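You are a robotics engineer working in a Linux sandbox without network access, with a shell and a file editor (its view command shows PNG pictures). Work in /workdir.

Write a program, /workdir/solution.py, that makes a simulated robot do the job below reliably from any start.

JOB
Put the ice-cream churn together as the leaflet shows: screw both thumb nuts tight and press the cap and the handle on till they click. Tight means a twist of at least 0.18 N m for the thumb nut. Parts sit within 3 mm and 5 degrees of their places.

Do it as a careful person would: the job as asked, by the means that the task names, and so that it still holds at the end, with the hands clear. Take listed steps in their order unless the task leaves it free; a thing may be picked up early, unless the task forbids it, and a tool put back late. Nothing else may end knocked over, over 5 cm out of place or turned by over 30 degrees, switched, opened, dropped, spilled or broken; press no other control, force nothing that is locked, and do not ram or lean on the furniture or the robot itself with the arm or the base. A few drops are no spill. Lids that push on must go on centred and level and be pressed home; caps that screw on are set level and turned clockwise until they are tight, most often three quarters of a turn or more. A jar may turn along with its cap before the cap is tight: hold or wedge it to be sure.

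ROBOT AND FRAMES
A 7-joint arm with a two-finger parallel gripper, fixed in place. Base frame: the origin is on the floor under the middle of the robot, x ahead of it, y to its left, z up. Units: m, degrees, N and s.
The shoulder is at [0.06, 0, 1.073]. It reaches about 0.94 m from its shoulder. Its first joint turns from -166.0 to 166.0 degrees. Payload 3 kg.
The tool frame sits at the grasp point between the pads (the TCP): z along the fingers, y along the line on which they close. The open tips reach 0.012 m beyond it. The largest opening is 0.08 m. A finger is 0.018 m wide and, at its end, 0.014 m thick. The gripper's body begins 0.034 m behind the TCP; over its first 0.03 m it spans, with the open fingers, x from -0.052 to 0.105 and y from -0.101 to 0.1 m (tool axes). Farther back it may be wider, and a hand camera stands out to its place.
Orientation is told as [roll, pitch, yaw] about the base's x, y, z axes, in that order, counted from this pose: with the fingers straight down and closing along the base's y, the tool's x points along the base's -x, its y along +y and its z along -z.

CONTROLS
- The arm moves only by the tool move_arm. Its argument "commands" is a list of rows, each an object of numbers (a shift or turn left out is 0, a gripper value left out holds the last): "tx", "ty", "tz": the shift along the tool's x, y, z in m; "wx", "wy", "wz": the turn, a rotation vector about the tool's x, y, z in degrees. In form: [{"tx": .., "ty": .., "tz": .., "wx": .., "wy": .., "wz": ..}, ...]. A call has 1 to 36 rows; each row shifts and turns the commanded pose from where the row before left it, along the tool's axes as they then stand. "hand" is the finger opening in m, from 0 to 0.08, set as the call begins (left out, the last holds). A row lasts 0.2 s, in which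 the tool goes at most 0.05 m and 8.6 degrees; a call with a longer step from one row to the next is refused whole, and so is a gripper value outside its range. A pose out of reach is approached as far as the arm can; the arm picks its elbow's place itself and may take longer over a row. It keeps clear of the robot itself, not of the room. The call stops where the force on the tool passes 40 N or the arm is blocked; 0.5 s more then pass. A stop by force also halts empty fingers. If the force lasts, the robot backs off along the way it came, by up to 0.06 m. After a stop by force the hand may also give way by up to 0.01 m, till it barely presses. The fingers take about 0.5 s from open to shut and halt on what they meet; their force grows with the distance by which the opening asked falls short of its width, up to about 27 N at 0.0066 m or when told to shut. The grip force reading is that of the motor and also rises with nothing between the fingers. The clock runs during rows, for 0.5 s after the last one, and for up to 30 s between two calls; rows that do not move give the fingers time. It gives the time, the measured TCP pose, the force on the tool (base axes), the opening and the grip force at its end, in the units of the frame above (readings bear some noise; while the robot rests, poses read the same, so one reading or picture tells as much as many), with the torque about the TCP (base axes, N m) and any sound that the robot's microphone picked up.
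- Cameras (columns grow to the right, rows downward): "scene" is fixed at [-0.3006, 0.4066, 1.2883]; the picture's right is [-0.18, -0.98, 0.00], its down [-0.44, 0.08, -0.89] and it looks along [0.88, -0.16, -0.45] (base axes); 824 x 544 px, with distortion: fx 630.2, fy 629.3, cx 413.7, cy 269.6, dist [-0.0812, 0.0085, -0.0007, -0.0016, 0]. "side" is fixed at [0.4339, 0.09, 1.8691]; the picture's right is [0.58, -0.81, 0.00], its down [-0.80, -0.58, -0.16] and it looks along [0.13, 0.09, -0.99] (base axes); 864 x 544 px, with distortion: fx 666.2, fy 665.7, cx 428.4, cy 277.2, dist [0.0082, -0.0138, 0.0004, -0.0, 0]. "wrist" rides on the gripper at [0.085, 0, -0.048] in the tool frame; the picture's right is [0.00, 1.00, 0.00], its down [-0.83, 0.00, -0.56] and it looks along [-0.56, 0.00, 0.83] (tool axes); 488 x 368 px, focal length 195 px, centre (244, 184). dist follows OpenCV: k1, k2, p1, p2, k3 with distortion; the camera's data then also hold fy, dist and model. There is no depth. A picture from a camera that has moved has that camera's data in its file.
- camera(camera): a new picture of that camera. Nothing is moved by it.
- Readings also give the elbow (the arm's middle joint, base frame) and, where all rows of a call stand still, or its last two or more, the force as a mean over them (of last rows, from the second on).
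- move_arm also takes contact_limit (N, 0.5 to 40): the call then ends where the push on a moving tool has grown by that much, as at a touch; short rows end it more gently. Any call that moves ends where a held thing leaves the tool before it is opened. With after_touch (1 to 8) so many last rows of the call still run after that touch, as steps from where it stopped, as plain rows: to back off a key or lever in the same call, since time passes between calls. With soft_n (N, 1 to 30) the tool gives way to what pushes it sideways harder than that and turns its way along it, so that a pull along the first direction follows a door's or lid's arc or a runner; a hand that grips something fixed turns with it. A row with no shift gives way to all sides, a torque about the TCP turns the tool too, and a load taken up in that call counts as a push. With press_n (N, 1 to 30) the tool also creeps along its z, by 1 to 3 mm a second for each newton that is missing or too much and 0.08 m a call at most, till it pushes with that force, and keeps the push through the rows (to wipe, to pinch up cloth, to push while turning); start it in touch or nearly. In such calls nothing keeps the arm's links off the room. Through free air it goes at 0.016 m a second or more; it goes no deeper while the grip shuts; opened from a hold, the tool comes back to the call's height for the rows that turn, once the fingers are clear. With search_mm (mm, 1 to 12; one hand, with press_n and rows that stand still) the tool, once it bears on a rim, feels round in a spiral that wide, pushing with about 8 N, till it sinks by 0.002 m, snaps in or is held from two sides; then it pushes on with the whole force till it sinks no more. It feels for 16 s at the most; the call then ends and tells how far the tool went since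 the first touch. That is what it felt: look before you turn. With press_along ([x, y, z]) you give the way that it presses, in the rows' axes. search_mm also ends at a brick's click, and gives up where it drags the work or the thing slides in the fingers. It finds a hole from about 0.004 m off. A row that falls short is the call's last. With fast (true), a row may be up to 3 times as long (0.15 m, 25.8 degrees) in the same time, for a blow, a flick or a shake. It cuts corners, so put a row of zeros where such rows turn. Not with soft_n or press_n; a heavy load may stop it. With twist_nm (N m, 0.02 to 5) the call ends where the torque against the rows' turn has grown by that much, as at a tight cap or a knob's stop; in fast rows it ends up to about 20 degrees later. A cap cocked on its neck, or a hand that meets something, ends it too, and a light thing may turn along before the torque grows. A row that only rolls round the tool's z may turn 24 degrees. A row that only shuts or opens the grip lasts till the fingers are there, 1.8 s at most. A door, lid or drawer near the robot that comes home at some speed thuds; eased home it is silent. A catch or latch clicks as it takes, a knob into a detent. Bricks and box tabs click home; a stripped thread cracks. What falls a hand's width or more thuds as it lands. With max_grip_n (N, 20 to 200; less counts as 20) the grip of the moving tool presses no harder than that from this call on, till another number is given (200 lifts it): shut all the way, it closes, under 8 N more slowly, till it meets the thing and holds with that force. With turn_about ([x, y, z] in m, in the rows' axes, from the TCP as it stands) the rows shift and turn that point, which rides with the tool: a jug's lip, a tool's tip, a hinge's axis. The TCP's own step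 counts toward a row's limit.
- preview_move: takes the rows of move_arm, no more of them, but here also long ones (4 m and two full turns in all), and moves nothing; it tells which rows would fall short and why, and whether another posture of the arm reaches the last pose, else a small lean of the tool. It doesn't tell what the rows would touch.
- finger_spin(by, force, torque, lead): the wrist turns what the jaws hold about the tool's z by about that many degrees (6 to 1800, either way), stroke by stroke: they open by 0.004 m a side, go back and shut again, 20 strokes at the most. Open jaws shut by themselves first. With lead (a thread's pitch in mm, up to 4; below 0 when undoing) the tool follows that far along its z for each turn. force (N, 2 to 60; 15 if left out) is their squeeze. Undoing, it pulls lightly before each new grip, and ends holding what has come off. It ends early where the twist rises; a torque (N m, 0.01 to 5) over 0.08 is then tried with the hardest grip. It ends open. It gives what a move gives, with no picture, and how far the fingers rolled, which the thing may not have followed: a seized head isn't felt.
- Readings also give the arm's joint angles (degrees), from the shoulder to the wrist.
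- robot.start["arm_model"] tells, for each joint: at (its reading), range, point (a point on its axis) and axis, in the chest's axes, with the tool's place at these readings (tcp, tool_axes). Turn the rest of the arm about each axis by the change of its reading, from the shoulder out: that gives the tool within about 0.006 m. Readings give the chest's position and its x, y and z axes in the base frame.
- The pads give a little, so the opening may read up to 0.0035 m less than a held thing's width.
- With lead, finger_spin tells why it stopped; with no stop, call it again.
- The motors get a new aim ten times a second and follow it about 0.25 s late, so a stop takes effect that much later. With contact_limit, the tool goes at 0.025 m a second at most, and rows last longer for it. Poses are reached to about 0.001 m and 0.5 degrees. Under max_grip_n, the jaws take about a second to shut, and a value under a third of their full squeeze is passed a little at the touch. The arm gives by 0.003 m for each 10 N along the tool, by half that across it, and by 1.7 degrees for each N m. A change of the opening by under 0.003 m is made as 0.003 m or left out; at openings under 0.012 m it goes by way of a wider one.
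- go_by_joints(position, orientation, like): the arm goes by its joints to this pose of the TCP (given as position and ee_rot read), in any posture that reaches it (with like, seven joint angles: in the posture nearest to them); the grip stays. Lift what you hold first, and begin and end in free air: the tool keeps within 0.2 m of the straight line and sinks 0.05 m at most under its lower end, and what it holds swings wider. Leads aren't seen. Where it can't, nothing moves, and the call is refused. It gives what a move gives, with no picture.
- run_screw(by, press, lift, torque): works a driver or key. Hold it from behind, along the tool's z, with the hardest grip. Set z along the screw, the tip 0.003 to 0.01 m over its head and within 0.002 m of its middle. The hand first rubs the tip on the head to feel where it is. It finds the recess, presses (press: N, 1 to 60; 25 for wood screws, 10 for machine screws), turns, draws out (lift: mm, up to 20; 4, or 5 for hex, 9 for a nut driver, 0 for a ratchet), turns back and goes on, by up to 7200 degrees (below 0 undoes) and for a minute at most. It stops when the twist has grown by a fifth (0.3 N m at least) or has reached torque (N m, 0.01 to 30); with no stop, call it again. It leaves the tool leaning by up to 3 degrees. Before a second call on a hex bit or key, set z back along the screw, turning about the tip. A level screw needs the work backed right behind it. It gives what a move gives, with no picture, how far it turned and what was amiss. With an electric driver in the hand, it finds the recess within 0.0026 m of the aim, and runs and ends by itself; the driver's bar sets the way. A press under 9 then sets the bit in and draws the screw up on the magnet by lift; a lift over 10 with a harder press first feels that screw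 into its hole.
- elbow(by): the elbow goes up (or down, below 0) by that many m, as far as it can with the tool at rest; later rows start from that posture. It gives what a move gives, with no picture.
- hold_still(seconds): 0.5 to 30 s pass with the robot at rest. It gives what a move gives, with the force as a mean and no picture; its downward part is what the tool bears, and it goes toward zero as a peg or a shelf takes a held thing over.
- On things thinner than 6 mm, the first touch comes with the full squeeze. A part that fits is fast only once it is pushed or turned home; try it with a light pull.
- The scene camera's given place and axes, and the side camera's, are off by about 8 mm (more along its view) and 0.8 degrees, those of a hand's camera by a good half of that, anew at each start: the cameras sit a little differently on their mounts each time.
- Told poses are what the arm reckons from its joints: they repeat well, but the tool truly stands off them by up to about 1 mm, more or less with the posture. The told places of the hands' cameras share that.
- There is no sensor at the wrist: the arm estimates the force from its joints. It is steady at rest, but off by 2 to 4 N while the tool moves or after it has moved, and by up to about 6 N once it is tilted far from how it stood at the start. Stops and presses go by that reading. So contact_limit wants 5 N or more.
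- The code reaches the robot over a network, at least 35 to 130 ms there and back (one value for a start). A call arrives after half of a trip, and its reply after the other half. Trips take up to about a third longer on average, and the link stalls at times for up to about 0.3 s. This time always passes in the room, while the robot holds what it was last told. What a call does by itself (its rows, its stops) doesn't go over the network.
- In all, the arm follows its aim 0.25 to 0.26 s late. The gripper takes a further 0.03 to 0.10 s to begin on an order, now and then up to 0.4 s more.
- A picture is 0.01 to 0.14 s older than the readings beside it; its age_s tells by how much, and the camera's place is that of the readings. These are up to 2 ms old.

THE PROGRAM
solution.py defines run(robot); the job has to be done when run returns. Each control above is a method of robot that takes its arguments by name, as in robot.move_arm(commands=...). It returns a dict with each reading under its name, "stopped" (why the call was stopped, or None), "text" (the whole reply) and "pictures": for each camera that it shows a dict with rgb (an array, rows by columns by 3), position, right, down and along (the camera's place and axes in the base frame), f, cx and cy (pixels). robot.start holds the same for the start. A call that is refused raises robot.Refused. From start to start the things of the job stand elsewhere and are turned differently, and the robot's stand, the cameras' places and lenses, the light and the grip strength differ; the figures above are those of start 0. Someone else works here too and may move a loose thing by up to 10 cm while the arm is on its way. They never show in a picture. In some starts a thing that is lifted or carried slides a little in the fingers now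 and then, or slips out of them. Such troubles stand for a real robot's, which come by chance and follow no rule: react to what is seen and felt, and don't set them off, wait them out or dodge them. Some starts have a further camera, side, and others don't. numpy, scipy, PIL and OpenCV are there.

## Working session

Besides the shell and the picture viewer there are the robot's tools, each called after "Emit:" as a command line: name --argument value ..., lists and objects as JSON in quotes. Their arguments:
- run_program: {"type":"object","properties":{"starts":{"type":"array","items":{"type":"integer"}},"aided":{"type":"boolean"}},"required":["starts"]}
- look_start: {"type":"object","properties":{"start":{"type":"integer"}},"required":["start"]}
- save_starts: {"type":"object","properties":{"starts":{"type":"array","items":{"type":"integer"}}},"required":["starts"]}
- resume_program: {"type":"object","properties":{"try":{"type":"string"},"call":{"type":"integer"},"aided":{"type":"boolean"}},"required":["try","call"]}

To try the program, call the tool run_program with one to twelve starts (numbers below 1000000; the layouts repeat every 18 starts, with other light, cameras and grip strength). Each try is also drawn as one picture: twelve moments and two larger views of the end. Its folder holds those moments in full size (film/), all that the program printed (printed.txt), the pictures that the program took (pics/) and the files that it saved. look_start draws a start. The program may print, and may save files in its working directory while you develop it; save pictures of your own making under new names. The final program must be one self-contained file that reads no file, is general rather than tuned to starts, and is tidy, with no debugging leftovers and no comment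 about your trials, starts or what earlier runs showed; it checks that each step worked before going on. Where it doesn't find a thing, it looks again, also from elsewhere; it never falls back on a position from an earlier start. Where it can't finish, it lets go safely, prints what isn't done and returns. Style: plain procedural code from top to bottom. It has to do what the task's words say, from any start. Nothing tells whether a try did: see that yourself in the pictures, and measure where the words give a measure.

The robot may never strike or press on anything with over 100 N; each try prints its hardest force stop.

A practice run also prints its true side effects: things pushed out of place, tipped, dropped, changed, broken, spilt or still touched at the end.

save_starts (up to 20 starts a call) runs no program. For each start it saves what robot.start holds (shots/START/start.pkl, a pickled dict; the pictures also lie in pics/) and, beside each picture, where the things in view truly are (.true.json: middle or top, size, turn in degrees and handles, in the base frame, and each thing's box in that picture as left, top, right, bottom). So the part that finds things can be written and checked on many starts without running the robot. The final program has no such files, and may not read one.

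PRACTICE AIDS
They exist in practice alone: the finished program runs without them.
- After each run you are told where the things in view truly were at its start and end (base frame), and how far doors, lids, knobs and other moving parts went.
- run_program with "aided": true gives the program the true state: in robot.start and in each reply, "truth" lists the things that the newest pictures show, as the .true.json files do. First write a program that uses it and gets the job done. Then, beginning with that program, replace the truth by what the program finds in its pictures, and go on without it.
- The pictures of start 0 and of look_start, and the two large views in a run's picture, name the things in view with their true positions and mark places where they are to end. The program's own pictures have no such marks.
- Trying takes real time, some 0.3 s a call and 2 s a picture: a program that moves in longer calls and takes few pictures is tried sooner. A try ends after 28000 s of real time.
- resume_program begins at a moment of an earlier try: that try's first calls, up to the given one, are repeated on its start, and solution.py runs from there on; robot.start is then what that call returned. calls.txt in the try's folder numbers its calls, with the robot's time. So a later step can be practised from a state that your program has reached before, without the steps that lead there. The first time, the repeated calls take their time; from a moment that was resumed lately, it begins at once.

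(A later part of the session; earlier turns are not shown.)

```bash
cd /workdir; ls; ls dev src; cat build.sh; wc -l src/*
```

```text
build.sh
dev
pics
runs
shots
solution.py
src
start0
tab.py
v
dev:
ba.py
base.py
dbg.py
drop.py
e1.py
e2.py
e3.py
e4.py
eng.py
ev.py
g1.py
g2.py
g3.py
h.py
hand.pkl
kin.py
lib.py
mounts.pkl
ortho.py
pv.py
rel.py
release_046.py
rp.py
sheet.py
sl.sh
src_031
src_042
src_043
src_044
src_046
t_108.py
t_125.py
t_all.py
t_aloft.py
t_arm.py
t_arm2.py
t_arm3.py
t_b.py
t_cal.py
t_close.py
t_col.py
t_dbg.py
t_dbg2.py
t_far.py
t_find.py
t_grip.py
t_grip2.py
t_hand.py
t_hand2.py
t_hand3.py
t_ik.py
t_leaf.py
t_lie.py
t_lie2.py
t_lk.py
t_mc.py
t_mc2.py
t_n.py
t_n2.py
t_near.py
t_near2.py
t_near3.py
t_plan.py
t_rec.py
t_show.py
t_sw.py
t_time.py
t_tk.py
t_tk2.py
t_tr.py
t_trav.py
t_x.py
trav.pkl
x0.py
x1.py
x2.py
x3.py
x4.py
x5.py
x6.py
x7.py
x8.py
x9.py

src:
a_geom.py
b_parts.py
c_vision.py
d_arm.py
e_clear.py
f_travel.py
g_find.py
h_plan.py
i_look.py
j_steps.py
#!/bin/sh
# build.sh            -> clean solution.py (lines ending in #D are dropped)
# build.sh FILES...   -> solution.py with the #D lines and the dev files
cd /workdir
if [ $# -eq 0 ]; then cat src/*.py | grep -v '#D$' > solution.py; else cat src/*.py "$@" > solution.py; fi
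python3 -c "import ast;ast.parse(open('/workdir/solution.py').read())"
   75 src/a_geom.py
  109 src/b_parts.py
  231 src/c_vision.py
  126 src/d_arm.py
  124 src/e_clear.py
  123 src/f_travel.py
  390 src/g_find.py
  372 src/h_plan.py
  216 src/i_look.py
  462 src/j_steps.py
 2228 total
```

```bash
cd /workdir; ./build.sh; awk 'length>100' solution.py; cat src/a_geom.py src/b_parts.py src/d_arm.py src/e_clear.py src/f_travel.py
```

```text
"""Assemble the ice-cream churn in the leaflet's order.

Every part is measured by fitting its shape to the edges in the hand camera's pictures.
A part that lies on its side is stood up first. Each step is checked before the next one.
Poses are 4 x 4 matrices in the base frame; a part's origin is the middle of its underside.
"""
from functools import cache
from itertools import product

import cv2
import numpy as np
from numpy.linalg import inv, norm
from scipy.optimize import least_squares
from scipy.spatial import cKDTree
from scipy.spatial.distance import cdist
from scipy.spatial.transform import Rotation

MM = 0.001
X, Y, UP = np.eye(3)
FINGERS_DOWN = np.diag([-1.0, 1.0, -1.0])


class Trouble(Exception):
    """A step did not go as planned."""


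# ---------------------------------------------------------------- geometry

def unit(v):
    v = np.asarray(v, float)
    return v / np.maximum(norm(v, axis=-1, keepdims=True), 1e-12)


def turn(rotvec):
    return cv2.Rodrigues(np.asarray(rotvec, float))[0]


def rotvec_of(R):
    return cv2.Rodrigues(R)[0].ravel()


def about(axis, degrees):
    return turn(unit(axis) * np.radians(degrees))


def pose(R=np.eye(3), p=(0, 0, 0)):
    T = np.zeros((4, 4))
    T[:3, :3], T[:3, 3], T[3, 3] = R, p, 1
    return T


def shifted(T, step):
    return pose(T[:3, :3], T[:3, 3] + step)


def apply(T, points):
    return np.asarray(points) @ T[:3, :3].T + T[:3, 3]


def angle(a, b):
    return float(np.degrees(np.arccos(np.clip(unit(a) @ unit(b), -1, 1))))


def heading(v):
    return float(np.degrees(np.arctan2(v[1], v[0])))


def wrap(degrees, period=360):
    return (degrees + period / 2) % period - period / 2


def hand_axes(yaw, lean=0.0):
    """Tool axes with the camera looking toward yaw; a positive lean lifts the camera."""
    return about(UP, yaw) @ about(Y, lean) @ FINGERS_DOWN


# ---------------------------------------------------------------- shapes (given in mm)

def lathe(profile, x=0.0, cut=False):
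    """A body of revolution from its (radius, height) corners; with cut it is a hole."""
    corners = np.array(profile, float) * MM
    floor = corners[:, 1].min() - MM
    cells = np.round((corners - [0, floor]) * 1e4).astype(np.int32)
    grid = np.zeros(cells.max(0)[::-1] + 12, np.uint8)
    cv2.fillPoly(grid, [cells], 1)
    grid = (cv2.dilate if cut else cv2.erode)(grid, np.ones((5, 5), np.uint8))
    return dict(corners=corners, at=X * x * MM, grid=grid > 0, floor=floor, cut=cut)


def rod(radius, z0, z1, x=0.0, cut=False):
    return lathe([(0, z0), (radius, z0), (radius, z1), (0, z1)], x, cut)


def block(x0, x1, y, z0, z1, cut=False):
    return dict(low=np.array([x0, -y, z0]) * MM, high=np.array([x1, y, z1]) * MM, cut=cut)


def inside(solids, points):
    hit = np.zeros(points.shape[:-1], bool)
    for s in solids:
        if "grid" in s:
            rows, columns = s["grid"].shape
            i = np.clip((points[..., 2] - s["floor"]) * 1e4, 0, rows - 1)
            j = np.minimum(np.hypot(points[..., 0] - s["at"][0], points[..., 1]) * 1e4, columns - 1)
            here = s["grid"][i.astype(int), j.astype(int)]
        else:
            skin = (-0.2 if s["cut"] else 0.2) * MM
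            here = ((points > s["low"] + skin) & (points < s["high"] - skin)).all(-1)
        hit = hit & ~here if s["cut"] else hit | here
    return hit


def circle(radius, z, count):
    a = np.linspace(0, 2 * np.pi, count, endpoint=False)
    return np.c_[radius * np.cos(a), radius * np.sin(a), np.full(count, z)]


def lattice(low, high, gap):
    ticks = [np.linspace(a, b, int(np.ceil((b - a) / gap)) + 1) for a, b in zip(low, high)]
    return np.stack(np.meshgrid(*ticks, indexing="ij"), -1).reshape(-1, len(ticks))


def surface(solids, gap):
    """Points all over the outside of the solids."""
    points = []
    for s in solids:
        if s["cut"]:
            continue
        if "grid" in s:
            for a, b in zip(s["corners"], np.roll(s["corners"], -1, 0)):
                for r, z in np.linspace(a, b, int(norm(b - a) / gap) + 1, endpoint=False):
                    points.append(circle(r, z, int(2 * np.pi * r / gap) + 1) + s["at"])
        else:
            p = lattice(s["low"], s["high"], gap)
            points.append(p[(np.isclose(p, s["low"]) | np.isclose(p, s["high"])).any(1)])
    return np.vstack(points)


def shape(solids, gap=3, is_round=False):
    cloud = surface(solids, gap * MM)
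    low, high = cloud.min(0), cloud.max(0)
    return dict(solids=solids, cloud=cloud, bulk=cloud, middle=(low + high) / 2,
                size=norm(high - low), low=low, high=high, round=is_round)


def board(half_width, peg_x, peg_y, peg_radius, peg_height):
    """A board; its top counts as floor, so only its upper edge and its peg are obstacles."""
    part = shape([block(-half_width, half_width, 129.6, 0, 9.8)], 3)
    edge = part["cloud"][np.isclose(abs(part["cloud"]), part["high"]) @ [1, 1, 2] > 2]
    foot = np.array([peg_x, peg_y, 10]) * MM
    peg = surface([rod(peg_radius, 0, peg_height)], 3 * MM) + foot
    return dict(part, bulk=np.vstack([edge, peg]), foot=foot)


STUD_X = 98 * MM
PIN_X = 61 * MM
SHAPES = {
    "tub": shape([lathe([(0, 0), (79, 0), (86.8, 110), (75.9, 110), (68.7, 14), (0, 14)]),
                  lathe([(49, 14), (56.4, 14), (56.4, 21), (49, 21)]),
                  block(86.7, 109.2, 13.1, 71, 151.7), rod(3.9, 151.7, 177.2, 98),
                  block(-109.2, -86.7, 13.1, 71, 151.7), rod(3.9, 151.7, 177.2, -98)], 5),
    "can": shape([lathe([(0, 0), (48, 0), (48, 112), (45.4, 112), (45.4, 4), (0, 4)])], 5, True),
    "dasher": shape([rod(5.9, 0, 156), block(-3.9, 3.9, 3.9, 156, 176), rod(3.5, 176, 185),
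                     block(34.7, 42.2, 2.6, 17, 93), block(-42.2, -34.7, 2.6, 17, 93)]),
    "lid": shape([lathe([(6.5, 8), (49, 8), (49, 0), (52.4, 0), (52.4, 7.6), (51, 12), (15.9, 12),
                         (15.9, 29), (6.5, 29)])], 4, True),
    "bridge": shape([block(-112.8, 112.8, 18.8, 0, 12), rod(9.6, 0, 12, cut=True),
                     rod(4.5, 0, 12, 98, cut=True), rod(4.5, 0, 12, -98, cut=True)], 4),
    "nut": shape([lathe([(4.1, 0), (8.1, 0), (8.1, 5.4), (13.8, 5.4), (13.8, 16), (4.1, 16)])],
                 2.5, True),
    "bush": shape([lathe([(6.5, 0), (8.1, 0), (9.3, 2.5), (9.3, 10.4), (14, 10.4), (14, 21),
                          (6.5, 21)])], 2.5, True),
    "crank": shape([block(-11.8, 11.8, 11.8, 0, 18), block(11.8, 70.6, 7.8, 0, 9.6),
                    rod(4.3, 9.6, 29.6, 61), block(-4.2, 4.2, 4.2, 0, 18, cut=True)]),
    "cap": shape([lathe([(3.8, 0), (9.6, 0), (9.6, 14), (5, 17), (0, 17), (0, 10), (3.8, 10)])],
                 2.5, True),
    "handle": shape([lathe([(4.6, 0), (9.1, 0), (13.3, 37.8), (7.8, 43.8), (0, 43.8), (0, 20),
                            (4.6, 20)])], 2.5, True),
    "wide board": board(119.7, 70, -30, 4, 10),
    "narrow board": board(109.7, -45, 75, 11, 14),
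    "leaflet": shape([block(-219, 219, 1, 0, 327)], 8),
    "bench": shape([block(-600, 600, 400, -1, 0)], 100),
}


# ---------------------------------------------------------------- the arm

ARM = {}
NOW = {}
HEARD = []


def note(reply):
    R = Rotation.from_euler("xyz", reply["ee_rot"], degrees=True).as_matrix() @ FINGERS_DOWN
    NOW.update(tool=pose(R, reply["position"]), joints=np.array(reply["joint angles"]),
               width=reply["gripper_width"], reply=reply)
    HEARD.extend(line for line in reply["text"].splitlines() if line.startswith("heard"))
    return reply


def learn_arm(start):
    model = start["arm_model"]
    chest = pose(np.array(start["chest axes"]).T, start["chest position"])
    ARM.update(at=np.array(model["at"]), range=np.array(model["range"]),
               point=apply(chest, model["point"]), axis=unit(model["axis"]) @ chest[:3, :3].T,
               tool=chest @ pose(np.array(model["tool_axes"]).T, model["tcp"]))
    note(start)


def forward(joints):
    """The tool's pose, and a point and the axis of each joint."""
    T, points, axes = np.eye(4), [], []
    for p, a, change in zip(ARM["point"], ARM["axis"], np.radians(joints - ARM["at"])):
        R = turn(a * change)
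        points.append(apply(T, p))
        axes.append(T[:3, :3] @ a)
        T = T @ pose(R, p - R @ p)
    return T @ ARM["tool"], np.array(points), np.array(axes)


def solve(T, joints, settle=0.0):
    """Joint angles near the given ones that reach T, or None; settle draws the elbow upward."""
    q = np.array(joints, float)
    low, high = ARM["range"].T
    for i in range(50):
        F, points, axes = forward(q)
        error = np.hstack([T[:3, 3] - F[:3, 3], 0.3 * rotvec_of(T[:3, :3] @ F[:3, :3].T)])
        J = np.hstack([np.cross(axes, F[:3, 3] - points), 0.3 * axes]).T
        back = J.T @ inv(J @ J.T + 1e-4 * np.eye(6))
        pull = -np.radians(q) * [0, 0, settle, 0, 0, 0, 0] * (i < 20)
        step = np.degrees(back @ error + pull - back @ J @ pull)
        q = np.clip(q + step * min(1, 20 / max(abs(step).max(), 1e-9)), low + 6, high - 6)
        if abs(step).max() < 0.05:
            break
    return q if norm(error) < 1 * MM else None


def bearing(point):
    return heading(point - ARM["point"][0])


def strain(joints):
    """How awkward a posture is; 0 for an easy one."""
    low, high = ARM["range"].T
    ends = np.maximum(20 - np.minimum(joints - low, high - joints), 0).sum()
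    elbow = 3 * max(joints[3] - 152, 0) + max(55 - joints[3], 0) + max(abs(joints[2]) - 15, 0)
    wrist = max(abs(joints[4]) - 50, 0) + max(25 - joints[5], 0)
    return (ends + elbow + wrist) / 20


def roll_for(T):
    """Roughly the angle of the last joint at the tool pose T."""
    middle = ARM["range"][6].mean()
    return middle + wrap(bearing(T[:3, 3]) - (heading(T[:3, 1]) - 90) - middle)


def reach_left(T):
    """By how much the stretched arm would reach beyond the wrist's place at the tool pose T."""
    shoulder, elbow, wrist = ARM["point"][[1, 3, 5]]
    a, b = apply(inv(T), shoulder), apply(inv(ARM["tool"]), wrist)
    distance = np.hypot(norm(a[:2]) - norm(b[:2]), a[2] - b[2])
    return norm(elbow - shoulder) + norm(wrist - elbow) - distance


def posture(T):
    """An elbow-up posture for the tool pose T, or None."""
    if reach_left(T) < 0:
        return None
    roll, middle = roll_for(T), ARM["range"][6].mean()
    rolls = [roll, 2 * middle - roll] if abs(roll - middle) > 120 else [roll]
    found = [solve(T, [bearing(T[:3, 3]), 20, 0, 110, 0, 50, r], settle=0.5) for r in rolls]
    return min((q for q in found if q is not None), key=strain, default=None)


def rows_to(T, step=0.04, degrees=8.0):
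    """Rows for a straight way from the tool's pose to T; each makes up for the last's rounding."""
    start = reached = NOW["tool"]
    spin = rotvec_of(start[:3, :3].T @ T[:3, :3])
    shift = T[:3, 3] - start[:3, 3]
    count = int(max(1, np.ceil(norm(shift) / step), np.ceil(np.degrees(norm(spin)) / degrees)))
    rows = []
    for k in np.arange(1, count + 1) / count:
        rest = inv(reached) @ pose(start[:3, :3] @ turn(spin * k), start[:3, 3] + shift * k)
        t = rest[:3, 3].round(4)
        w = np.degrees(rotvec_of(rest[:3, :3])).round(1)
        reached = reached @ pose(turn(np.radians(w)), t)
        rows.append(dict(zip(("tx", "ty", "tz", "wx", "wy", "wz"), [*t.tolist(), *w.tolist()])))
    return rows


def move(robot, T, step=0.04, degrees=8.0, **options):
    """Go straight to T; tells whether the way was free."""
    rows = rows_to(T, step, degrees)
    for i in range(0, len(rows), 36):
        if note(robot.move_arm(commands=rows[i:i + 36], **options))["stopped"]:
            return False
    return True


def by_joints(robot, T, joints):
    """Go to T by the joints, or where that is refused, by straight pieces along the same way."""
    rpy = Rotation.from_matrix(T[:3, :3] @ FINGERS_DOWN).as_euler("xyz", degrees=True)
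    try:
        reply = robot.go_by_joints(position=T[:3, 3].tolist(), orientation=rpy.tolist(),
                                   like=joints.tolist())
        return not note(reply)["stopped"]
    except robot.Refused:
        log("  REFUSED joints", NOW["joints"] / 1000, joints / 1000)  #D
        way = [forward(q)[0] for q in np.linspace(NOW["joints"], joints, 6)[1:-1]]
        return all(move(robot, tool) for tool in way + [T])


# ---------------------------------------------------------------- keeping clear

WORLD = {}
HELD = {}
ROOM = {"table": 0.74, "walls": []}
FINGER_BOXES = 6
CORNERS = lattice([0, 0, 0], [1, 1, 1], 1.0)
BOARDS = ("wide board", "narrow board")
SMALL = ("nut", "bush", "cap", "handle")

# the forearm as balls: how far along it from the wrist, how far aside, and the radius
FOREARM = MM * np.array([(0, -12, 53), (0, 15, 53), (0, 45, 53), (0, 75, 53), (-40, 80, 48),
                         (-80, 78, 46), (-120, 72, 48), (-160, 60, 52), (-200, 40, 58),
                         (-250, 10, 62), (-310, 0, 62)])


def kind_of(name):
    return name.rstrip(" 12")


def cloud_of(name, T=None):
    return apply(WORLD[name] if T is None else T, SHAPES[kind_of(name)]["bulk"])


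def middle_of(name):
    return apply(WORLD[name], SHAPES[kind_of(name)]["middle"])


def obstacles(*skipped):
    """Points on everything but the skipped things and what the hand holds."""
    return np.vstack([cloud_of(name) for name in WORLD if name not in skipped and name not in HELD])


def near(points, centre, reach):
    return points[(points - centre) ** 2 @ np.ones(3) < reach ** 2]


@cache
def hand_boxes(width):
    """The hand as boxes in the tool frame: fingers, palm, and what is mounted behind it."""
    w = width / MM / 2
    finger = [(9, w, w + 14, -9, 12), (10, w + 7, w + 21, -22, -9), (11, w + 12, w + 27, -35, -22)]
    boxes = [((-x, y0, z0), (x, y1, z1)) for x, y0, y1, z0, z1 in finger]
    boxes += [((-x, -y1, z0), (x, -y0, z1)) for x, y0, y1, z0, z1 in finger]
    boxes += [((-23, -103, -60), (23, 103, -35)), ((-32, -104, -112), (32, 116, -60)),
              ((-53, -25, -88), (-23, 25, -46)), ((72, -17, -92), (112, 17, -46)),
              ((23, -10, -105), (75, 10, -70)), ((-46, -80, -165), (75, 46, -108))]
    return np.array(boxes) * MM


def floor_under(points, margin=MM):
    """The height of the table or the board under each point."""
    height = np.full(points.shape[:-1], ROOM["table"])
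    for board in BOARDS:
        if board in WORLD:
            top = SHAPES[board]["high"]
            over = (abs(apply(inv(WORLD[board]), points)[..., :2]) < top[:2] + margin).all(-1)
            height[over] = ROOM["table"] + top[2]
    return height


def room_gap(points):
    """How far each point is from the floor under it and from the walls."""
    gap = points[..., 2] - floor_under(points)
    for spot, outward in ROOM["walls"]:
        gap = np.minimum(gap, (points - spot) @ outward - 10 * MM)
    return gap


def box_gaps(boxes, T, points):
    """The distance from each box (given in the frame T) to the nearest point, up to 3 cm."""
    local = T[:3, :3].T @ (points - T[:3, 3]).T
    low, high = np.float32(boxes[:, 0, :, None]), np.float32(boxes[:, 1, :, None])
    close = (local > low.min(0) - 0.03) & (local < high.max(0) + 0.03)
    local = np.float32(local.compress(close[0] & close[1] & close[2], 1))
    squares = np.maximum(abs(local - (low + high) / 2) - (high - low) / 2, 0) ** 2
    return np.sqrt((squares[:, 0] + squares[:, 1] + squares[:, 2]).min(1, initial=0.03 ** 2))


def hand_gap(tool, width, points, first=0):
    """The room round the hand (from its first box on); behind the fingers 3 mm don't count."""
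    boxes = hand_boxes(width)
    corners = boxes[:, :1] + CORNERS * (boxes[:, 1:] - boxes[:, :1])
    gaps = room_gap(apply(tool, corners)).min(1)
    if gaps[first:].min() > 0:
        gaps = np.minimum(gaps, box_gaps(boxes, tool, points))
    gaps[FINGER_BOXES:] -= 3 * MM
    return gaps[first:].min()


def part_gap(name, T, points):
    """The room round the named part at T."""
    part = SHAPES[kind_of(name)]
    local = apply(inv(T), near(points, apply(T, part["middle"]), part["size"] / 2 + 0.03))
    if part["round"]:
        local[:, 0], local[:, 1] = np.hypot(local[:, 0], local[:, 1]), 0
    return min(box_gaps(np.array([[part["low"], part["high"]]]), np.eye(4), local)[0],
               room_gap(apply(T, part["cloud"][::5])).min())


def arm_gap(joints, points):
    """The room round the forearm and the wrist."""
    _, origins, axes = forward(joints)
    wrist = np.linspace(origins[5], origins[6] - 0.11 * axes[6], 4)[1:]
    centres = np.vstack([origins[5] + FOREARM[:, :2] @ axes[4:6], wrist, origins[3]])
    points = points[points[:, 2] > centres[:, 2].min() - 0.1]
    gaps = np.minimum(cdist(points[::2], centres).min(0, initial=1.0), room_gap(centres))
    return (gaps - [*FOREARM[:, 2], 0.053, 0.053, 0.053, 0.07]).min()


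def between(A, B, gap=0.01):
    """Poses along the straight way from A to B."""
    spin = rotvec_of(A[:3, :3].T @ B[:3, :3])
    shift = B[:3, 3] - A[:3, 3]
    shares = np.linspace(0, 1, int((norm(shift) + 0.12 * norm(spin)) / gap) + 2)
    return [pose(A[:3, :3] @ turn(spin * k), A[:3, 3] + k * shift) for k in shares]


def way_gap(tools, points):
    """The least room round the hand and its load at the tool poses."""
    return min([hand_gap(T, NOW["width"], points) for T in tools]
               + [part_gap(name, T @ grip, points) for T in tools for name, grip in HELD.items()])


# ---------------------------------------------------------------- getting about and looking

EYE = np.array([0.085, 0, -0.048])


def back(tool, distance):
    return shifted(tool, -distance * tool[:3, 2])


def joint_way_is_clear(start, end, points):
    steps = np.linspace(start, end, int(abs(end - start).max() / 3) + 3)
    for joints in steps[np.argsort(abs(np.linspace(-1, 1, len(steps))))]:
        if way_gap([forward(joints)[0]], points) < 0.02 or arm_gap(joints, points) < 0.015:
            return False
    return True


def exits(tool):
    """(cost, pose) of the places over the tool's where a way across the bench may begin or end."""
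    toward = unit((ROOM["middle"] - tool[:3, 3]) * [1, 1, 0])
    slants = [UP, UP + toward / 2, UP + toward, -tool[:3, 2], *circle(0.7, 1, 6)]
    return [(0, tool)] + [(lift * norm(slant) + 0.05 * norm(slant[:2]), shifted(tool, lift * slant))
                          for lift in (0.04, 0.08, 0.13, 0.2, 0.28, 0.38) for slant in slants]


def travel(robot, goal):
    """Bring the tool to goal: straight where that is free, else up, across and down."""
    points, here = obstacles(), NOW["tool"]
    joints = posture(goal)
    if joints is None or way_gap([goal], points) < 2 * MM:
        raise Trouble("a pose is out of reach")
    if abs(joints - NOW["joints"]).max() < 25 and way_gap(between(here, goal), points) > 0.01:
        return go(robot, goal)
    ends = exits(here), exits(goal)

    @cache
    def joints_at(side, index):
        tool, T = ends[side][0][1], ends[side][index][1]
        least = min(way_gap([tool], points) - MM, 5 * MM)
        if way_gap([T], points) < 0.02 or way_gap(between(tool, T, 0.015), points) < least:
            return None
        return posture(T) if side else solve(T, NOW["joints"])

    pairs = product(range(len(ends[0])), repeat=2)
    for i, j in sorted(pairs, key=lambda pair: ends[0][pair[0]][0] + ends[1][pair[1]][0]):
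        start, end = joints_at(0, i), joints_at(1, j)
        if start is not None and end is not None and joint_way_is_clear(start, end, points):
            if i:
                go(robot, ends[0][i][1])
            if not by_joints(robot, ends[1][j][1], end):
                raise Trouble("the arm was stopped on its way")
            return go(robot, goal)
    raise Trouble("no free way was found")


def go(robot, goal, step=0.03, **options):
    """Go straight to goal; a stop before it is a trouble."""
    if not move(robot, goal, step, **options) and norm((NOW["tool"] - goal)[:3, 3]) > 1.5 * MM:
        raise Trouble("the hand was stopped: %s" % NOW["reply"]["stopped"])


def set_hand(robot, width):
    note(robot.move_arm(commands=[{}], hand=float(width)))


def snap(robot):
    note(robot.hold_still(seconds=0.5))
    picture = robot.camera(camera="wrist")["pictures"]["wrist"]
    return make_view(picture, NOW["tool"], NOW["width"])


def arm_effort(joints, points):
    """How awkward a posture is among the obstacles; infinite where it won't do."""
    if joints is None or not 30 < joints[3] < 163:
        return np.inf
    gap = arm_gap(joints, points)
    return strain(joints) + max(0.025 - gap, 0) * 200 if gap > 9 * MM else np.inf


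def screened(eye, point, points):
    """Whether any of the points stands between the eye and the point."""
    way = unit(eye - point)
    along = (points - point) @ way
    across = norm(points - point - np.outer(along, way), axis=1)
    return bool(((along > 0.02) & (along < norm(eye - point)) & (across < 0.012)).any())


def look_at(robot, point, distance, earlier=(), subject=""):
    """A view of the point from a free pose, and from another side than the earlier views."""
    points, screens = obstacles(), obstacles(subject)
    sides = [unit(view["T"][:3, 3] - point) for view in earlier]
    options = []
    for more in (0, 0.04, 0.09, 0.16):
        for lean in (0, -15, 15, 30, 45):
            for yaw in range(0, 360, 30):
                tool = back(pose(hand_axes(yaw, lean), point), distance + more)
                side = apply(tool, EYE) - point
                alike = sum(max(50 - angle(side, other), 0) for other in sides)
                turning = abs(wrap(yaw + 90 - heading(NOW["tool"][:3, 1])))
                options.append((20 * more + abs(lean) / 30 + alike / 10 + turning / 200, tool))
    best, least = None, np.inf
    for cost, tool in sorted(options, key=lambda option: option[0]):
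        if cost >= least:
            break
        if way_gap([tool], points) > 0.02:
            cost += arm_effort(posture(tool), points)
            cost += 4 * screened(apply(tool, EYE), point, screens)
            if cost < least:
                best, least = tool, cost
    if best is None:
        raise Trouble("there is no place to look from")
    travel(robot, best)
    return snap(robot)


def neighbours(name, T):
    """The things that may hide the named one at T, as (kind, pose)."""
    middle = apply(T, SHAPES[kind_of(name)]["middle"])
    return [(kind_of(other), WORLD[other]) for other in WORLD
            if other not in (name, "leaflet", *BOARDS, *HELD)
            and norm(middle_of(other) - middle) < 0.04 + 1.2 * SHAPES[kind_of(other)]["size"]]
```

```bash
cd /workdir; cat src/h_plan.py
```

```text
# ---------------------------------------------------------------- choosing how to hold a part

# kind: the steepest slant of the fingers to its axis for fitting it, in degrees
STEEPEST = {"can": 40, "dasher": 60, "lid": 60, "bridge": 40, "nut": 50, "bush": 45, "crank": 45,
            "cap": 75, "handle": 75}

# kind: spots to take it by, as x, y, z, the width there (mm) and the axis that the fingers close on
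GRIPS = {
    "can": [(0, 46.7, 104, 3, "y")],
    "dasher": [(0, 0, 169.5, 7.8, "y"), (0, 0, 169.5, 7.8, "x")],
    "lid": [(0, 0, 22, 31.8, "y")],
    "bridge": [(x, 0, 7, 37.6, "y") for x in (-20, 20, -35, 35, -50, 50)],
    "nut": [(0, 0, 10.7, 27.6, "y")],
    "bush": [(0, 0, 16, 28, "y")],
    "crank": [(0, 0, 11, 23.6, "y")],
    "cap": [(0, 0, 8, 19.2, "y")],
    "handle": [(0, 0, 35, 26, "y")],
}

# kind: further spots, which only serve to put it down elsewhere
SPARE_GRIPS = {
    "dasher": [(0, 0, z, 11.8, axis) for z in (110, 140) for axis in "xy"]
              + [(x, 0, 55, 76, "z") for x in (-38, 38)],
    "lid": [(0, 50.7, 3, 3.4, "y"), (42, 0, 10, 4, "z")],
    "bridge": [(x, 0, 6, 37.6, "y") for x in (-20, 20, -75, 75)]
              + [(x, y, 6, 12, "z") for x in (-25, 25, -70, 70) for y in (-12, 12)],
    "crank": [(x, 0, 5, 15.6, "y") for x in (30, 55)] + [(61, 0, 22, 8.6, axis) for axis in "xy"],
    "nut": [(0, 0, 8, 16, "z")],
    "bush": [(0, 0, 10.5, 21, "z")],
}

# kind: turns about its own axes, in degrees, that the shutting fingers may give it
SKEWS = {
    "crank": [(x, 0, 0) for x in (-24, -12, 12, 24)],
    "bridge": [(x, 0, z) for x in (0, -4, 4, -7, 7) for z in (0, -15, 15, -30, 30, -40, 40)],
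}
NO_SKEW = [(0, 0, 0)]
CLOSING = {"x": about(UP, 90), "y": np.eye(3), "z": about(X, 90)}
APPROACH = 0.05
CLEAR = 0.03
LEAST_GAP = 1.2 * MM
DEAD_ENDS = {}
FAILED_TAKES = []


def levelled(T):
    """A round part's pose, spun so that its y axis is level."""
    y = np.cross(UP, T[:3, 2]) if angle(T[:3, 2], UP) % 180 > 0.01 else Y
    return pose(np.c_[np.cross(unit(y), T[:3, 2]), unit(y), T[:3, 2]], T[:3, 3])


def spun(T, degrees):
    return T @ pose(about(UP, degrees))


def grip_options(name, spots, steepest=180, step=15, skews=NO_SKEW):
    """(cost, form of the grip, tool pose to take the part, tool pose in its frame), cheapest first.

    Round parts are tried from a side every step degrees.
    A grip with a skew meets the part's faces at an angle and turns the part as it shuts.
    """
    kind, options = kind_of(name), []
    sides, rolls = [WORLD[name]], (0, 180)
    if SHAPES[kind]["round"]:
        sides = [spun(levelled(WORLD[name]), spin) for spin in range(0, 360, step)]
    slants, tree = range(-steepest, steepest + 1, 5), cKDTree(obstacles(name))

    @cache
    def rise_by(spot, skew):
        """How far the skew lifts the part, or None where it swings it into something."""
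        at, before = np.array(spot[:3]) * MM, cloud_of(name)
        for share in (0.3, 0.6, 1):
            twist = pose(turn(share * np.radians(skew)), at) @ pose(p=-at)
            after = cloud_of(name, WORLD[name] @ twist)
            if (tree.query(after)[0] < 3 * MM + 0.1 * norm(after - before, axis=1)).any():
                return None
        return max(before[:, 2].min() - after[:, 2].min(), 0)

    for T, spot, roll, skew, slant in product(sides, spots, rolls, skews, slants):
        if roll and SHAPES[kind]["round"] and spot[:2] == (0, 0):
            continue
        rise = rise_by(spot, skew) if any(skew) else 0
        if rise is None:
            continue
        axes, twist = CLOSING[spot[4]] @ hand_axes(roll, slant), turn(np.radians(skew))
        R = T[:3, :3] @ twist @ axes
        sideways, lean = abs(angle(R[:, 1], UP) - 90), angle(R[:, 2], -UP)
        if sideways > 25 or lean > 56:
            continue
        at = np.array(spot[:3]) * MM
        lever = norm((T[:3, :3] @ (at - SHAPES[kind]["middle"]))[:2]) / MM
        cost = (angle(axes[:, 2], -UP) / 15 + (lean / 40) ** 2 + sideways / 15 + lever / 40
                + norm(skew) / 8)
        base = shifted(T @ pose(twist, at), rise * UP)
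        cost += 2 * sum(norm((take - base)[:3, 3]) < 0.02 and angle(take[:3, 0], R[:, 0]) < 20
                        for take in FAILED_TAKES)
        for dx, dz in product(range(-6, 7, 3), range(0, 10, 3)):
            hold = pose(axes, axes @ [-dx * MM, 0, -dz * MM])
            options.append((cost + (dx ** 2 + (dz - 3) ** 2) / 40, (spot, roll, slant, dx, dz),
                            base @ hold, shifted(hold, at)))
    return sorted(options, key=lambda option: option[0])


def passable(start, end, width, points, least=LEAST_GAP):
    """Whether the hand gets straight from start to end, and has room to travel on from there."""
    return hand_gap(end, width, points) > 3 * MM and all(
        hand_gap(T, width, points) > least for T in between(start, end, 0.015)[:-1])


def opening_cost(tool, width, points, with_part):
    """The widest opening with which the hand gets in and out at the tool pose: (cost, opening)."""
    if hand_gap(tool, width, points, FINGER_BOXES) < LEAST_GAP:
        return None
    for cost, play in ((0, 16), (0.4, 10), (1.5, 6), (1.5, 28), (1.5, 42)):
        opening = min(width + play * MM, 0.08)
        gap = hand_gap(tool, opening, points)
        if gap > LEAST_GAP and passable(tool, back(tool, APPROACH), opening, with_part):
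            return cost + max(0, 3 - gap / MM) / 3, opening
    return None


def effort_rater(points):
    """A function that gives the arm's effort at a tool pose; like poses share an easy answer."""
    known = {}

    def effort(tool):
        key = (*tool[:3, :2].round(2).flat, *(tool[:3, 3] / 0.02).round(),
               np.clip(reach_left(tool) // (2 * MM), -1, 6))
        if key not in known:
            joints = posture(tool)
            known[key] = joints, arm_effort(joints, points)
        joints, shared = known[key]
        return shared if joints is None or shared < 0.3 else arm_effort(solve(tool, joints), points)

    return effort


def hold_rater(name, where, rise):
    """A function that rates a tool pose for taking or leaving the part there: (cost, opening)."""
    effort, points = effort_rater(obstacles(name)), near(obstacles(name), where[:3, 3], 0.33)
    with_part = np.vstack([points, cloud_of(name, where)])

    def rate(tool, width):
        if reach_left(tool) < 0 or angle(tool[:3, 2], -UP) > 80:
            return np.inf, None
        room, top = opening_cost(tool, width, points, with_part), shifted(tool, rise * UP)
        if not room or effort(tool) == np.inf or not passable(tool, top, width, points):
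            return np.inf, None
        tight = max(0, 1 - hand_gap(tool, room[1], points, FINGER_BOXES) / 0.01)
        return room[0] + 2 * tight + max(map(effort, (tool, top, back(tool, APPROACH)))), room[1]

    return rate


def plan_move(name, options, lift, choices, rise):
    """How to take the part and leave it at a pose of the first of the choices that allows it.

    It is lifted straight up by lift, and lowered from rise over the goal. Gives None if none does.
    """
    rate_taking, plan, least = hold_rater(name, WORLD[name], lift), None, np.inf
    taking = cache(lambda index, width: rate_taking(options[index][2], width))
    for goals in choices:
        rate_leaving, leaving, patience = hold_rater(name, goals[0], rise), {}, 60
        for index, (cost, form, take, grip) in enumerate(options):
            if cost + 0.3 >= least or patience == 0:
                break
            if form in leaving and cost + min(rating[0] for rating in leaving[form]) >= least:
                continue
            width = form[0][3] * MM
            take_cost, opening = taking(index, width)
            patience -= plan is not None
            if cost + take_cost >= least:
                continue
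            if form not in leaving:
                leaving[form] = [rate_leaving(goal @ grip, width) for goal in goals]
            for goal, (leave_cost, release) in zip(goals, leaving[form]):
                rolling = abs(roll_for(goal @ grip) - roll_for(take)) / 360
                if cost + take_cost + leave_cost + rolling < least:
                    least = cost + take_cost + leave_cost + rolling
                    plan = dict(take=take, opening=opening, width=width, grip=inv(grip), lift=lift,
                                goal=goal, rise=rise, release=release)
                    plan["cost"] = least  #D
        if plan:
            break
    return plan


def free_spot(name):
    """A spot with room all round it, off the boards' edges and within easy reach."""
    inner = SHAPES["bench"]["high"] - (0.06 + SHAPES[kind_of(name)]["size"] / 2) * (X + Y)
    spots = apply(ROOM["bench"], lattice(-inner, inner, 0.02))
    spots[:, 2] = floor_under(spots)
    room = cdist(spots, obstacles(name, *BOARDS)[::5]).min(1)
    edge = cdist(spots, np.vstack([cloud_of(board)[::3] for board in BOARDS])).min(1)
    reach = norm((spots - ARM["point"][0])[:, :2], axis=1)
    worth = np.minimum(room, 0.17) + 1.5 * np.minimum(edge, 0.06) - 0.3 * abs(reach - 0.53)
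    return spots[np.argmax(worth - 0.1 * norm(spots - ROOM["middle"], axis=1))]


def dasher_stand():
    return WORLD["narrow board"] @ pose(p=SHAPES["narrow board"]["foot"])


def dead_end(name, T):
    """Whether the part has lain like this before, and could not be fitted from there."""
    part = SHAPES[kind_of(name)]
    axes = [2] if part["round"] or abs(T[2, 2]) > 0.9 and name == "dasher" else [0, 2]
    return any(norm(apply(T - old, part["middle"])) < 0.02
               and all(angle(T[:3, k], old[:3, k]) < 25 for k in axes)
               for old in DEAD_ENDS.get(name, []))


def open_places(name):
    """Choices of poses in the open for the part: upright, or else on its side for a second turn."""
    kind, spot, points = kind_of(name), free_spot(name), obstacles(name)
    yaws, turns = range(0, 360, 45), [about(Y, tilt) for tilt in (0, 8, -8, 16, -16)]
    if kind == "dasher":
        turns = [about(X, tilt) for tilt in (89, -89)]
    elif kind == "bridge":
        turns = [about(X, tilt) for tilt in (0, 180, 65, -65)]
    elif kind == "lid":
        turns += [about(Y, tilt) for tilt in (40, -40, 70, -70)]
    elif kind == "crank":
        turns += [about(Y, -90), about(X, 90), about(X, -90), about(X, 180)]
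    elif angle(WORLD[name][:3, 2], UP) > 45:
        turns += [about(Y, tilt) for tilt in (90, -90, 100, -100, 110, -110)]
    choices = [[resting(kind, about(UP, yaw) @ R, spot) for yaw in yaws] for R in turns]
    choices = [[T for T in goals if part_gap(name, shifted(T, 4 * MM * UP), points) > 3 * MM]
               for goals in choices]
    if kind == "dasher":
        choices.insert(0, [spun(dasher_stand(), yaw) for yaw in yaws])
    choices = [[T for T in goals if not dead_end(name, T)] for goals in choices]
    return [goals for goals in choices if goals]


def plan_restanding(name, lift):
    """How to put the part down in the open, or None."""
    kind, choices = kind_of(name), open_places(name)
    options = grip_options(name, GRIPS[kind] + SPARE_GRIPS.get(kind, []))
    plan = plan_move(name, options, lift, choices, CLEAR)
    if not plan:
        options = grip_options(name, GRIPS[kind], 180, 5, SKEWS.get(kind, NO_SKEW))
        plan = plan_move(name, options, lift, choices, CLEAR)
    return plan


def plan_setting_down(name):
    """(goal, rise, opening) for leaving the part in the open as it sits in the hand, or None."""
    for goals in open_places(name):
        rate = hold_rater(name, goals[0], CLEAR)
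        ratings = [rate(goal @ inv(HELD[name]), NOW["width"]) for goal in goals]
        best = np.argmin([cost for cost, _ in ratings])
        if ratings[best][1]:
            return goals[best], CLEAR, ratings[best][1]
    return None


def crowding(name, spots):
    """How hard the part would be to take at each spot, for things near it and an awkward reach."""
    gaps = [cdist(spots, cloud_of(other)[::3]).min(1) + 0.1 * (kind_of(other) in SMALL)
            for other in set(WORLD) - {name, *BOARDS}]
    gaps += [(spots - spot) @ outward for spot, outward in ROOM["walls"]]
    reach = norm((spots - ARM["point"][0])[:, :2], axis=1)
    return (np.maximum(0.15 - np.array(gaps), 0).sum(0)
            + 2 * np.maximum(abs(reach - 0.53) - 0.2, 0))


def top_spots(name):
    """Spots on the part that have nothing higher beside them."""
    cloud, spots = cloud_of(name), []
    highest = np.where(cdist(cloud[:, :2], cloud[:, :2]) < 0.012, cloud[:, 2], 0).max(1)
    tops = cloud[cloud[:, 2] > highest - 1.5 * MM]
    while len(tops):
        close = norm(tops - tops[0], axis=1) < 0.02
        spots.append(tops[close].mean(0))
        tops = tops[~close]
    return spots


def touches(spot):
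    """(cost, opening, tool pose) of the ways to hold a fingertip just over the spot."""
    for opening, lean, roll in product((0, 0.08), range(-30, 61, 10), range(-40, 41, 10)):
        if opening and not roll:
            continue
        corners = lattice(*hand_boxes(opening)[0], 1.0)
        corners, R = np.vstack([corners, corners * [1, -1, 1]]), hand_axes(0, lean) @ about(X, roll)
        tip = corners[corners @ R[2] < (corners @ R[2]).min() + MM].mean(0)
        for yaw in range(0, 360, 15):
            tool = pose(about(UP, yaw) @ R, spot + 4 * MM * UP) @ pose(p=-tip)
            yield (abs(lean) + 2 * abs(roll)) / 3000 + opening / 5, opening, tool


def free_steps(cloud, points):
    """The level steps by which the cloud can slide without meeting the points."""
    tree, steps = cKDTree(points), np.vstack([circle(r, 0, 36) for r in (0.03, 0.06, 0.09)])
    least = min(tree.query(cloud)[0].min() - MM, 3 * MM)
    ways = (np.linspace(cloud, cloud + step, 12) for step in steps)
    return steps[[tree.query(way, distance_upper_bound=0.01)[0].min() > least for way in ways]]


def plan_drag(name):
    """(opening, tool pose from, to) for dragging the part clear under a fingertip, or None."""
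    cloud, middle, points = cloud_of(name), middle_of(name), obstacles(name)
    steps, effort = free_steps(cloud, points), effort_rater(points)
    gains = crowding(name, middle[None]) - crowding(name, middle + steps)
    useful = (gains > 5 * MM) & may_lie_at(name, middle + steps + 0.04 * unit(steps))
    points, steps, gains = near(points, middle, 0.45), steps[useful], gains[useful]
    with_part, starts, costs = np.vstack([points, cloud]), [], []
    for spot in top_spots(name) if useful.any() else ():
        ahead, aside = unit(steps) @ (spot - middle), np.cross(spot - middle, unit(steps))[:, 2]
        for cost, opening, tool in touches(spot):
            starts.append((opening, tool))
            costs.append(cost + 0.3 * (abs(aside) + np.maximum(-ahead, 0)) - gains)

    def free(tool, opening):
        return hand_gap(shifted(tool, -5 * MM * UP), opening, points) > LEAST_GAP

    @cache
    def start_effort(index):
        opening, tool = starts[index]
        above = back(tool, APPROACH)
        if reach_left(tool) > 0 and free(tool, opening):
            if passable(tool, above, opening, with_part, 0.5 * MM):
                return max(effort(tool), effort(above))
        return np.inf

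    for most, choice in product((3, 5), np.argsort(costs, None)):
        index, step = divmod(choice, len(steps))
        if start_effort(index) < most:
            opening, start = starts[index]
            end = shifted(start, steps[step])
            if all(free(T, opening) for T in between(end, start)) and effort(end) < most:
                return opening, start, end
    return None


def plan_slide(name):
    """(opening, tool pose from, to) for sliding the churn away from the part, or None."""
    tub = WORLD["tub"][:3, 3]
    if "bridge" not in FITTED or in_churn(name) or norm((tub - middle_of(name))[:2]) > 0.19:
        return None
    steps = np.vstack([0 * X, free_steps(cloud_of("tub"), obstacles("tub", *FITTED))])
    spots = (tub + steps)[:, :2]
    loose = [middle_of(other)[:2] for other in (name, name, *SEATS) if other not in FITTED]
    cost = np.maximum(0.22 - cdist(spots, loose), 0).sum(1) + 0.2 * norm(steps, axis=1)
    cost += 4 * np.maximum(abs(norm(spots - ARM["point"][0, :2], axis=1) - 0.57) - 0.11, 0)
    inset = SHAPES["bench"]["high"] - abs(apply(inv(ROOM["bench"]), tub + steps))
    cost[inset[:, :2].min(1) < 0.14] = np.inf
    if not cost.min() < cost[0] - 0.03:
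        return None
    rate = hold_rater("bridge", WORLD["bridge"], CLEAR)
    for _, form, take, _ in grip_options("bridge", GRIPS["bridge"], 30):
        effort, opening = rate(take, form[0][3] * MM)
        if effort < 3:
            return opening, take, shifted(take, steps[cost.argmin()])
    return None


def upright_hand(point, width, name, yaws=range(0, 360, 15)):
    """The easiest pose with the fingers straight down at the point, on the named part."""
    points, options = obstacles(name), []
    for yaw in yaws:
        tool = pose(hand_axes(yaw), point)
        joints = posture(tool)
        effort = arm_effort(joints, points)
        if effort < np.inf and hand_gap(tool, width, points) > LEAST_GAP:
            options.append((effort + abs(joints[6] - ARM["range"][6].mean()) / 100, yaw))
    if not options:
        raise Trouble("the hand can't get at the %s" % name)
    return pose(hand_axes(min(options)[1]), point)
```

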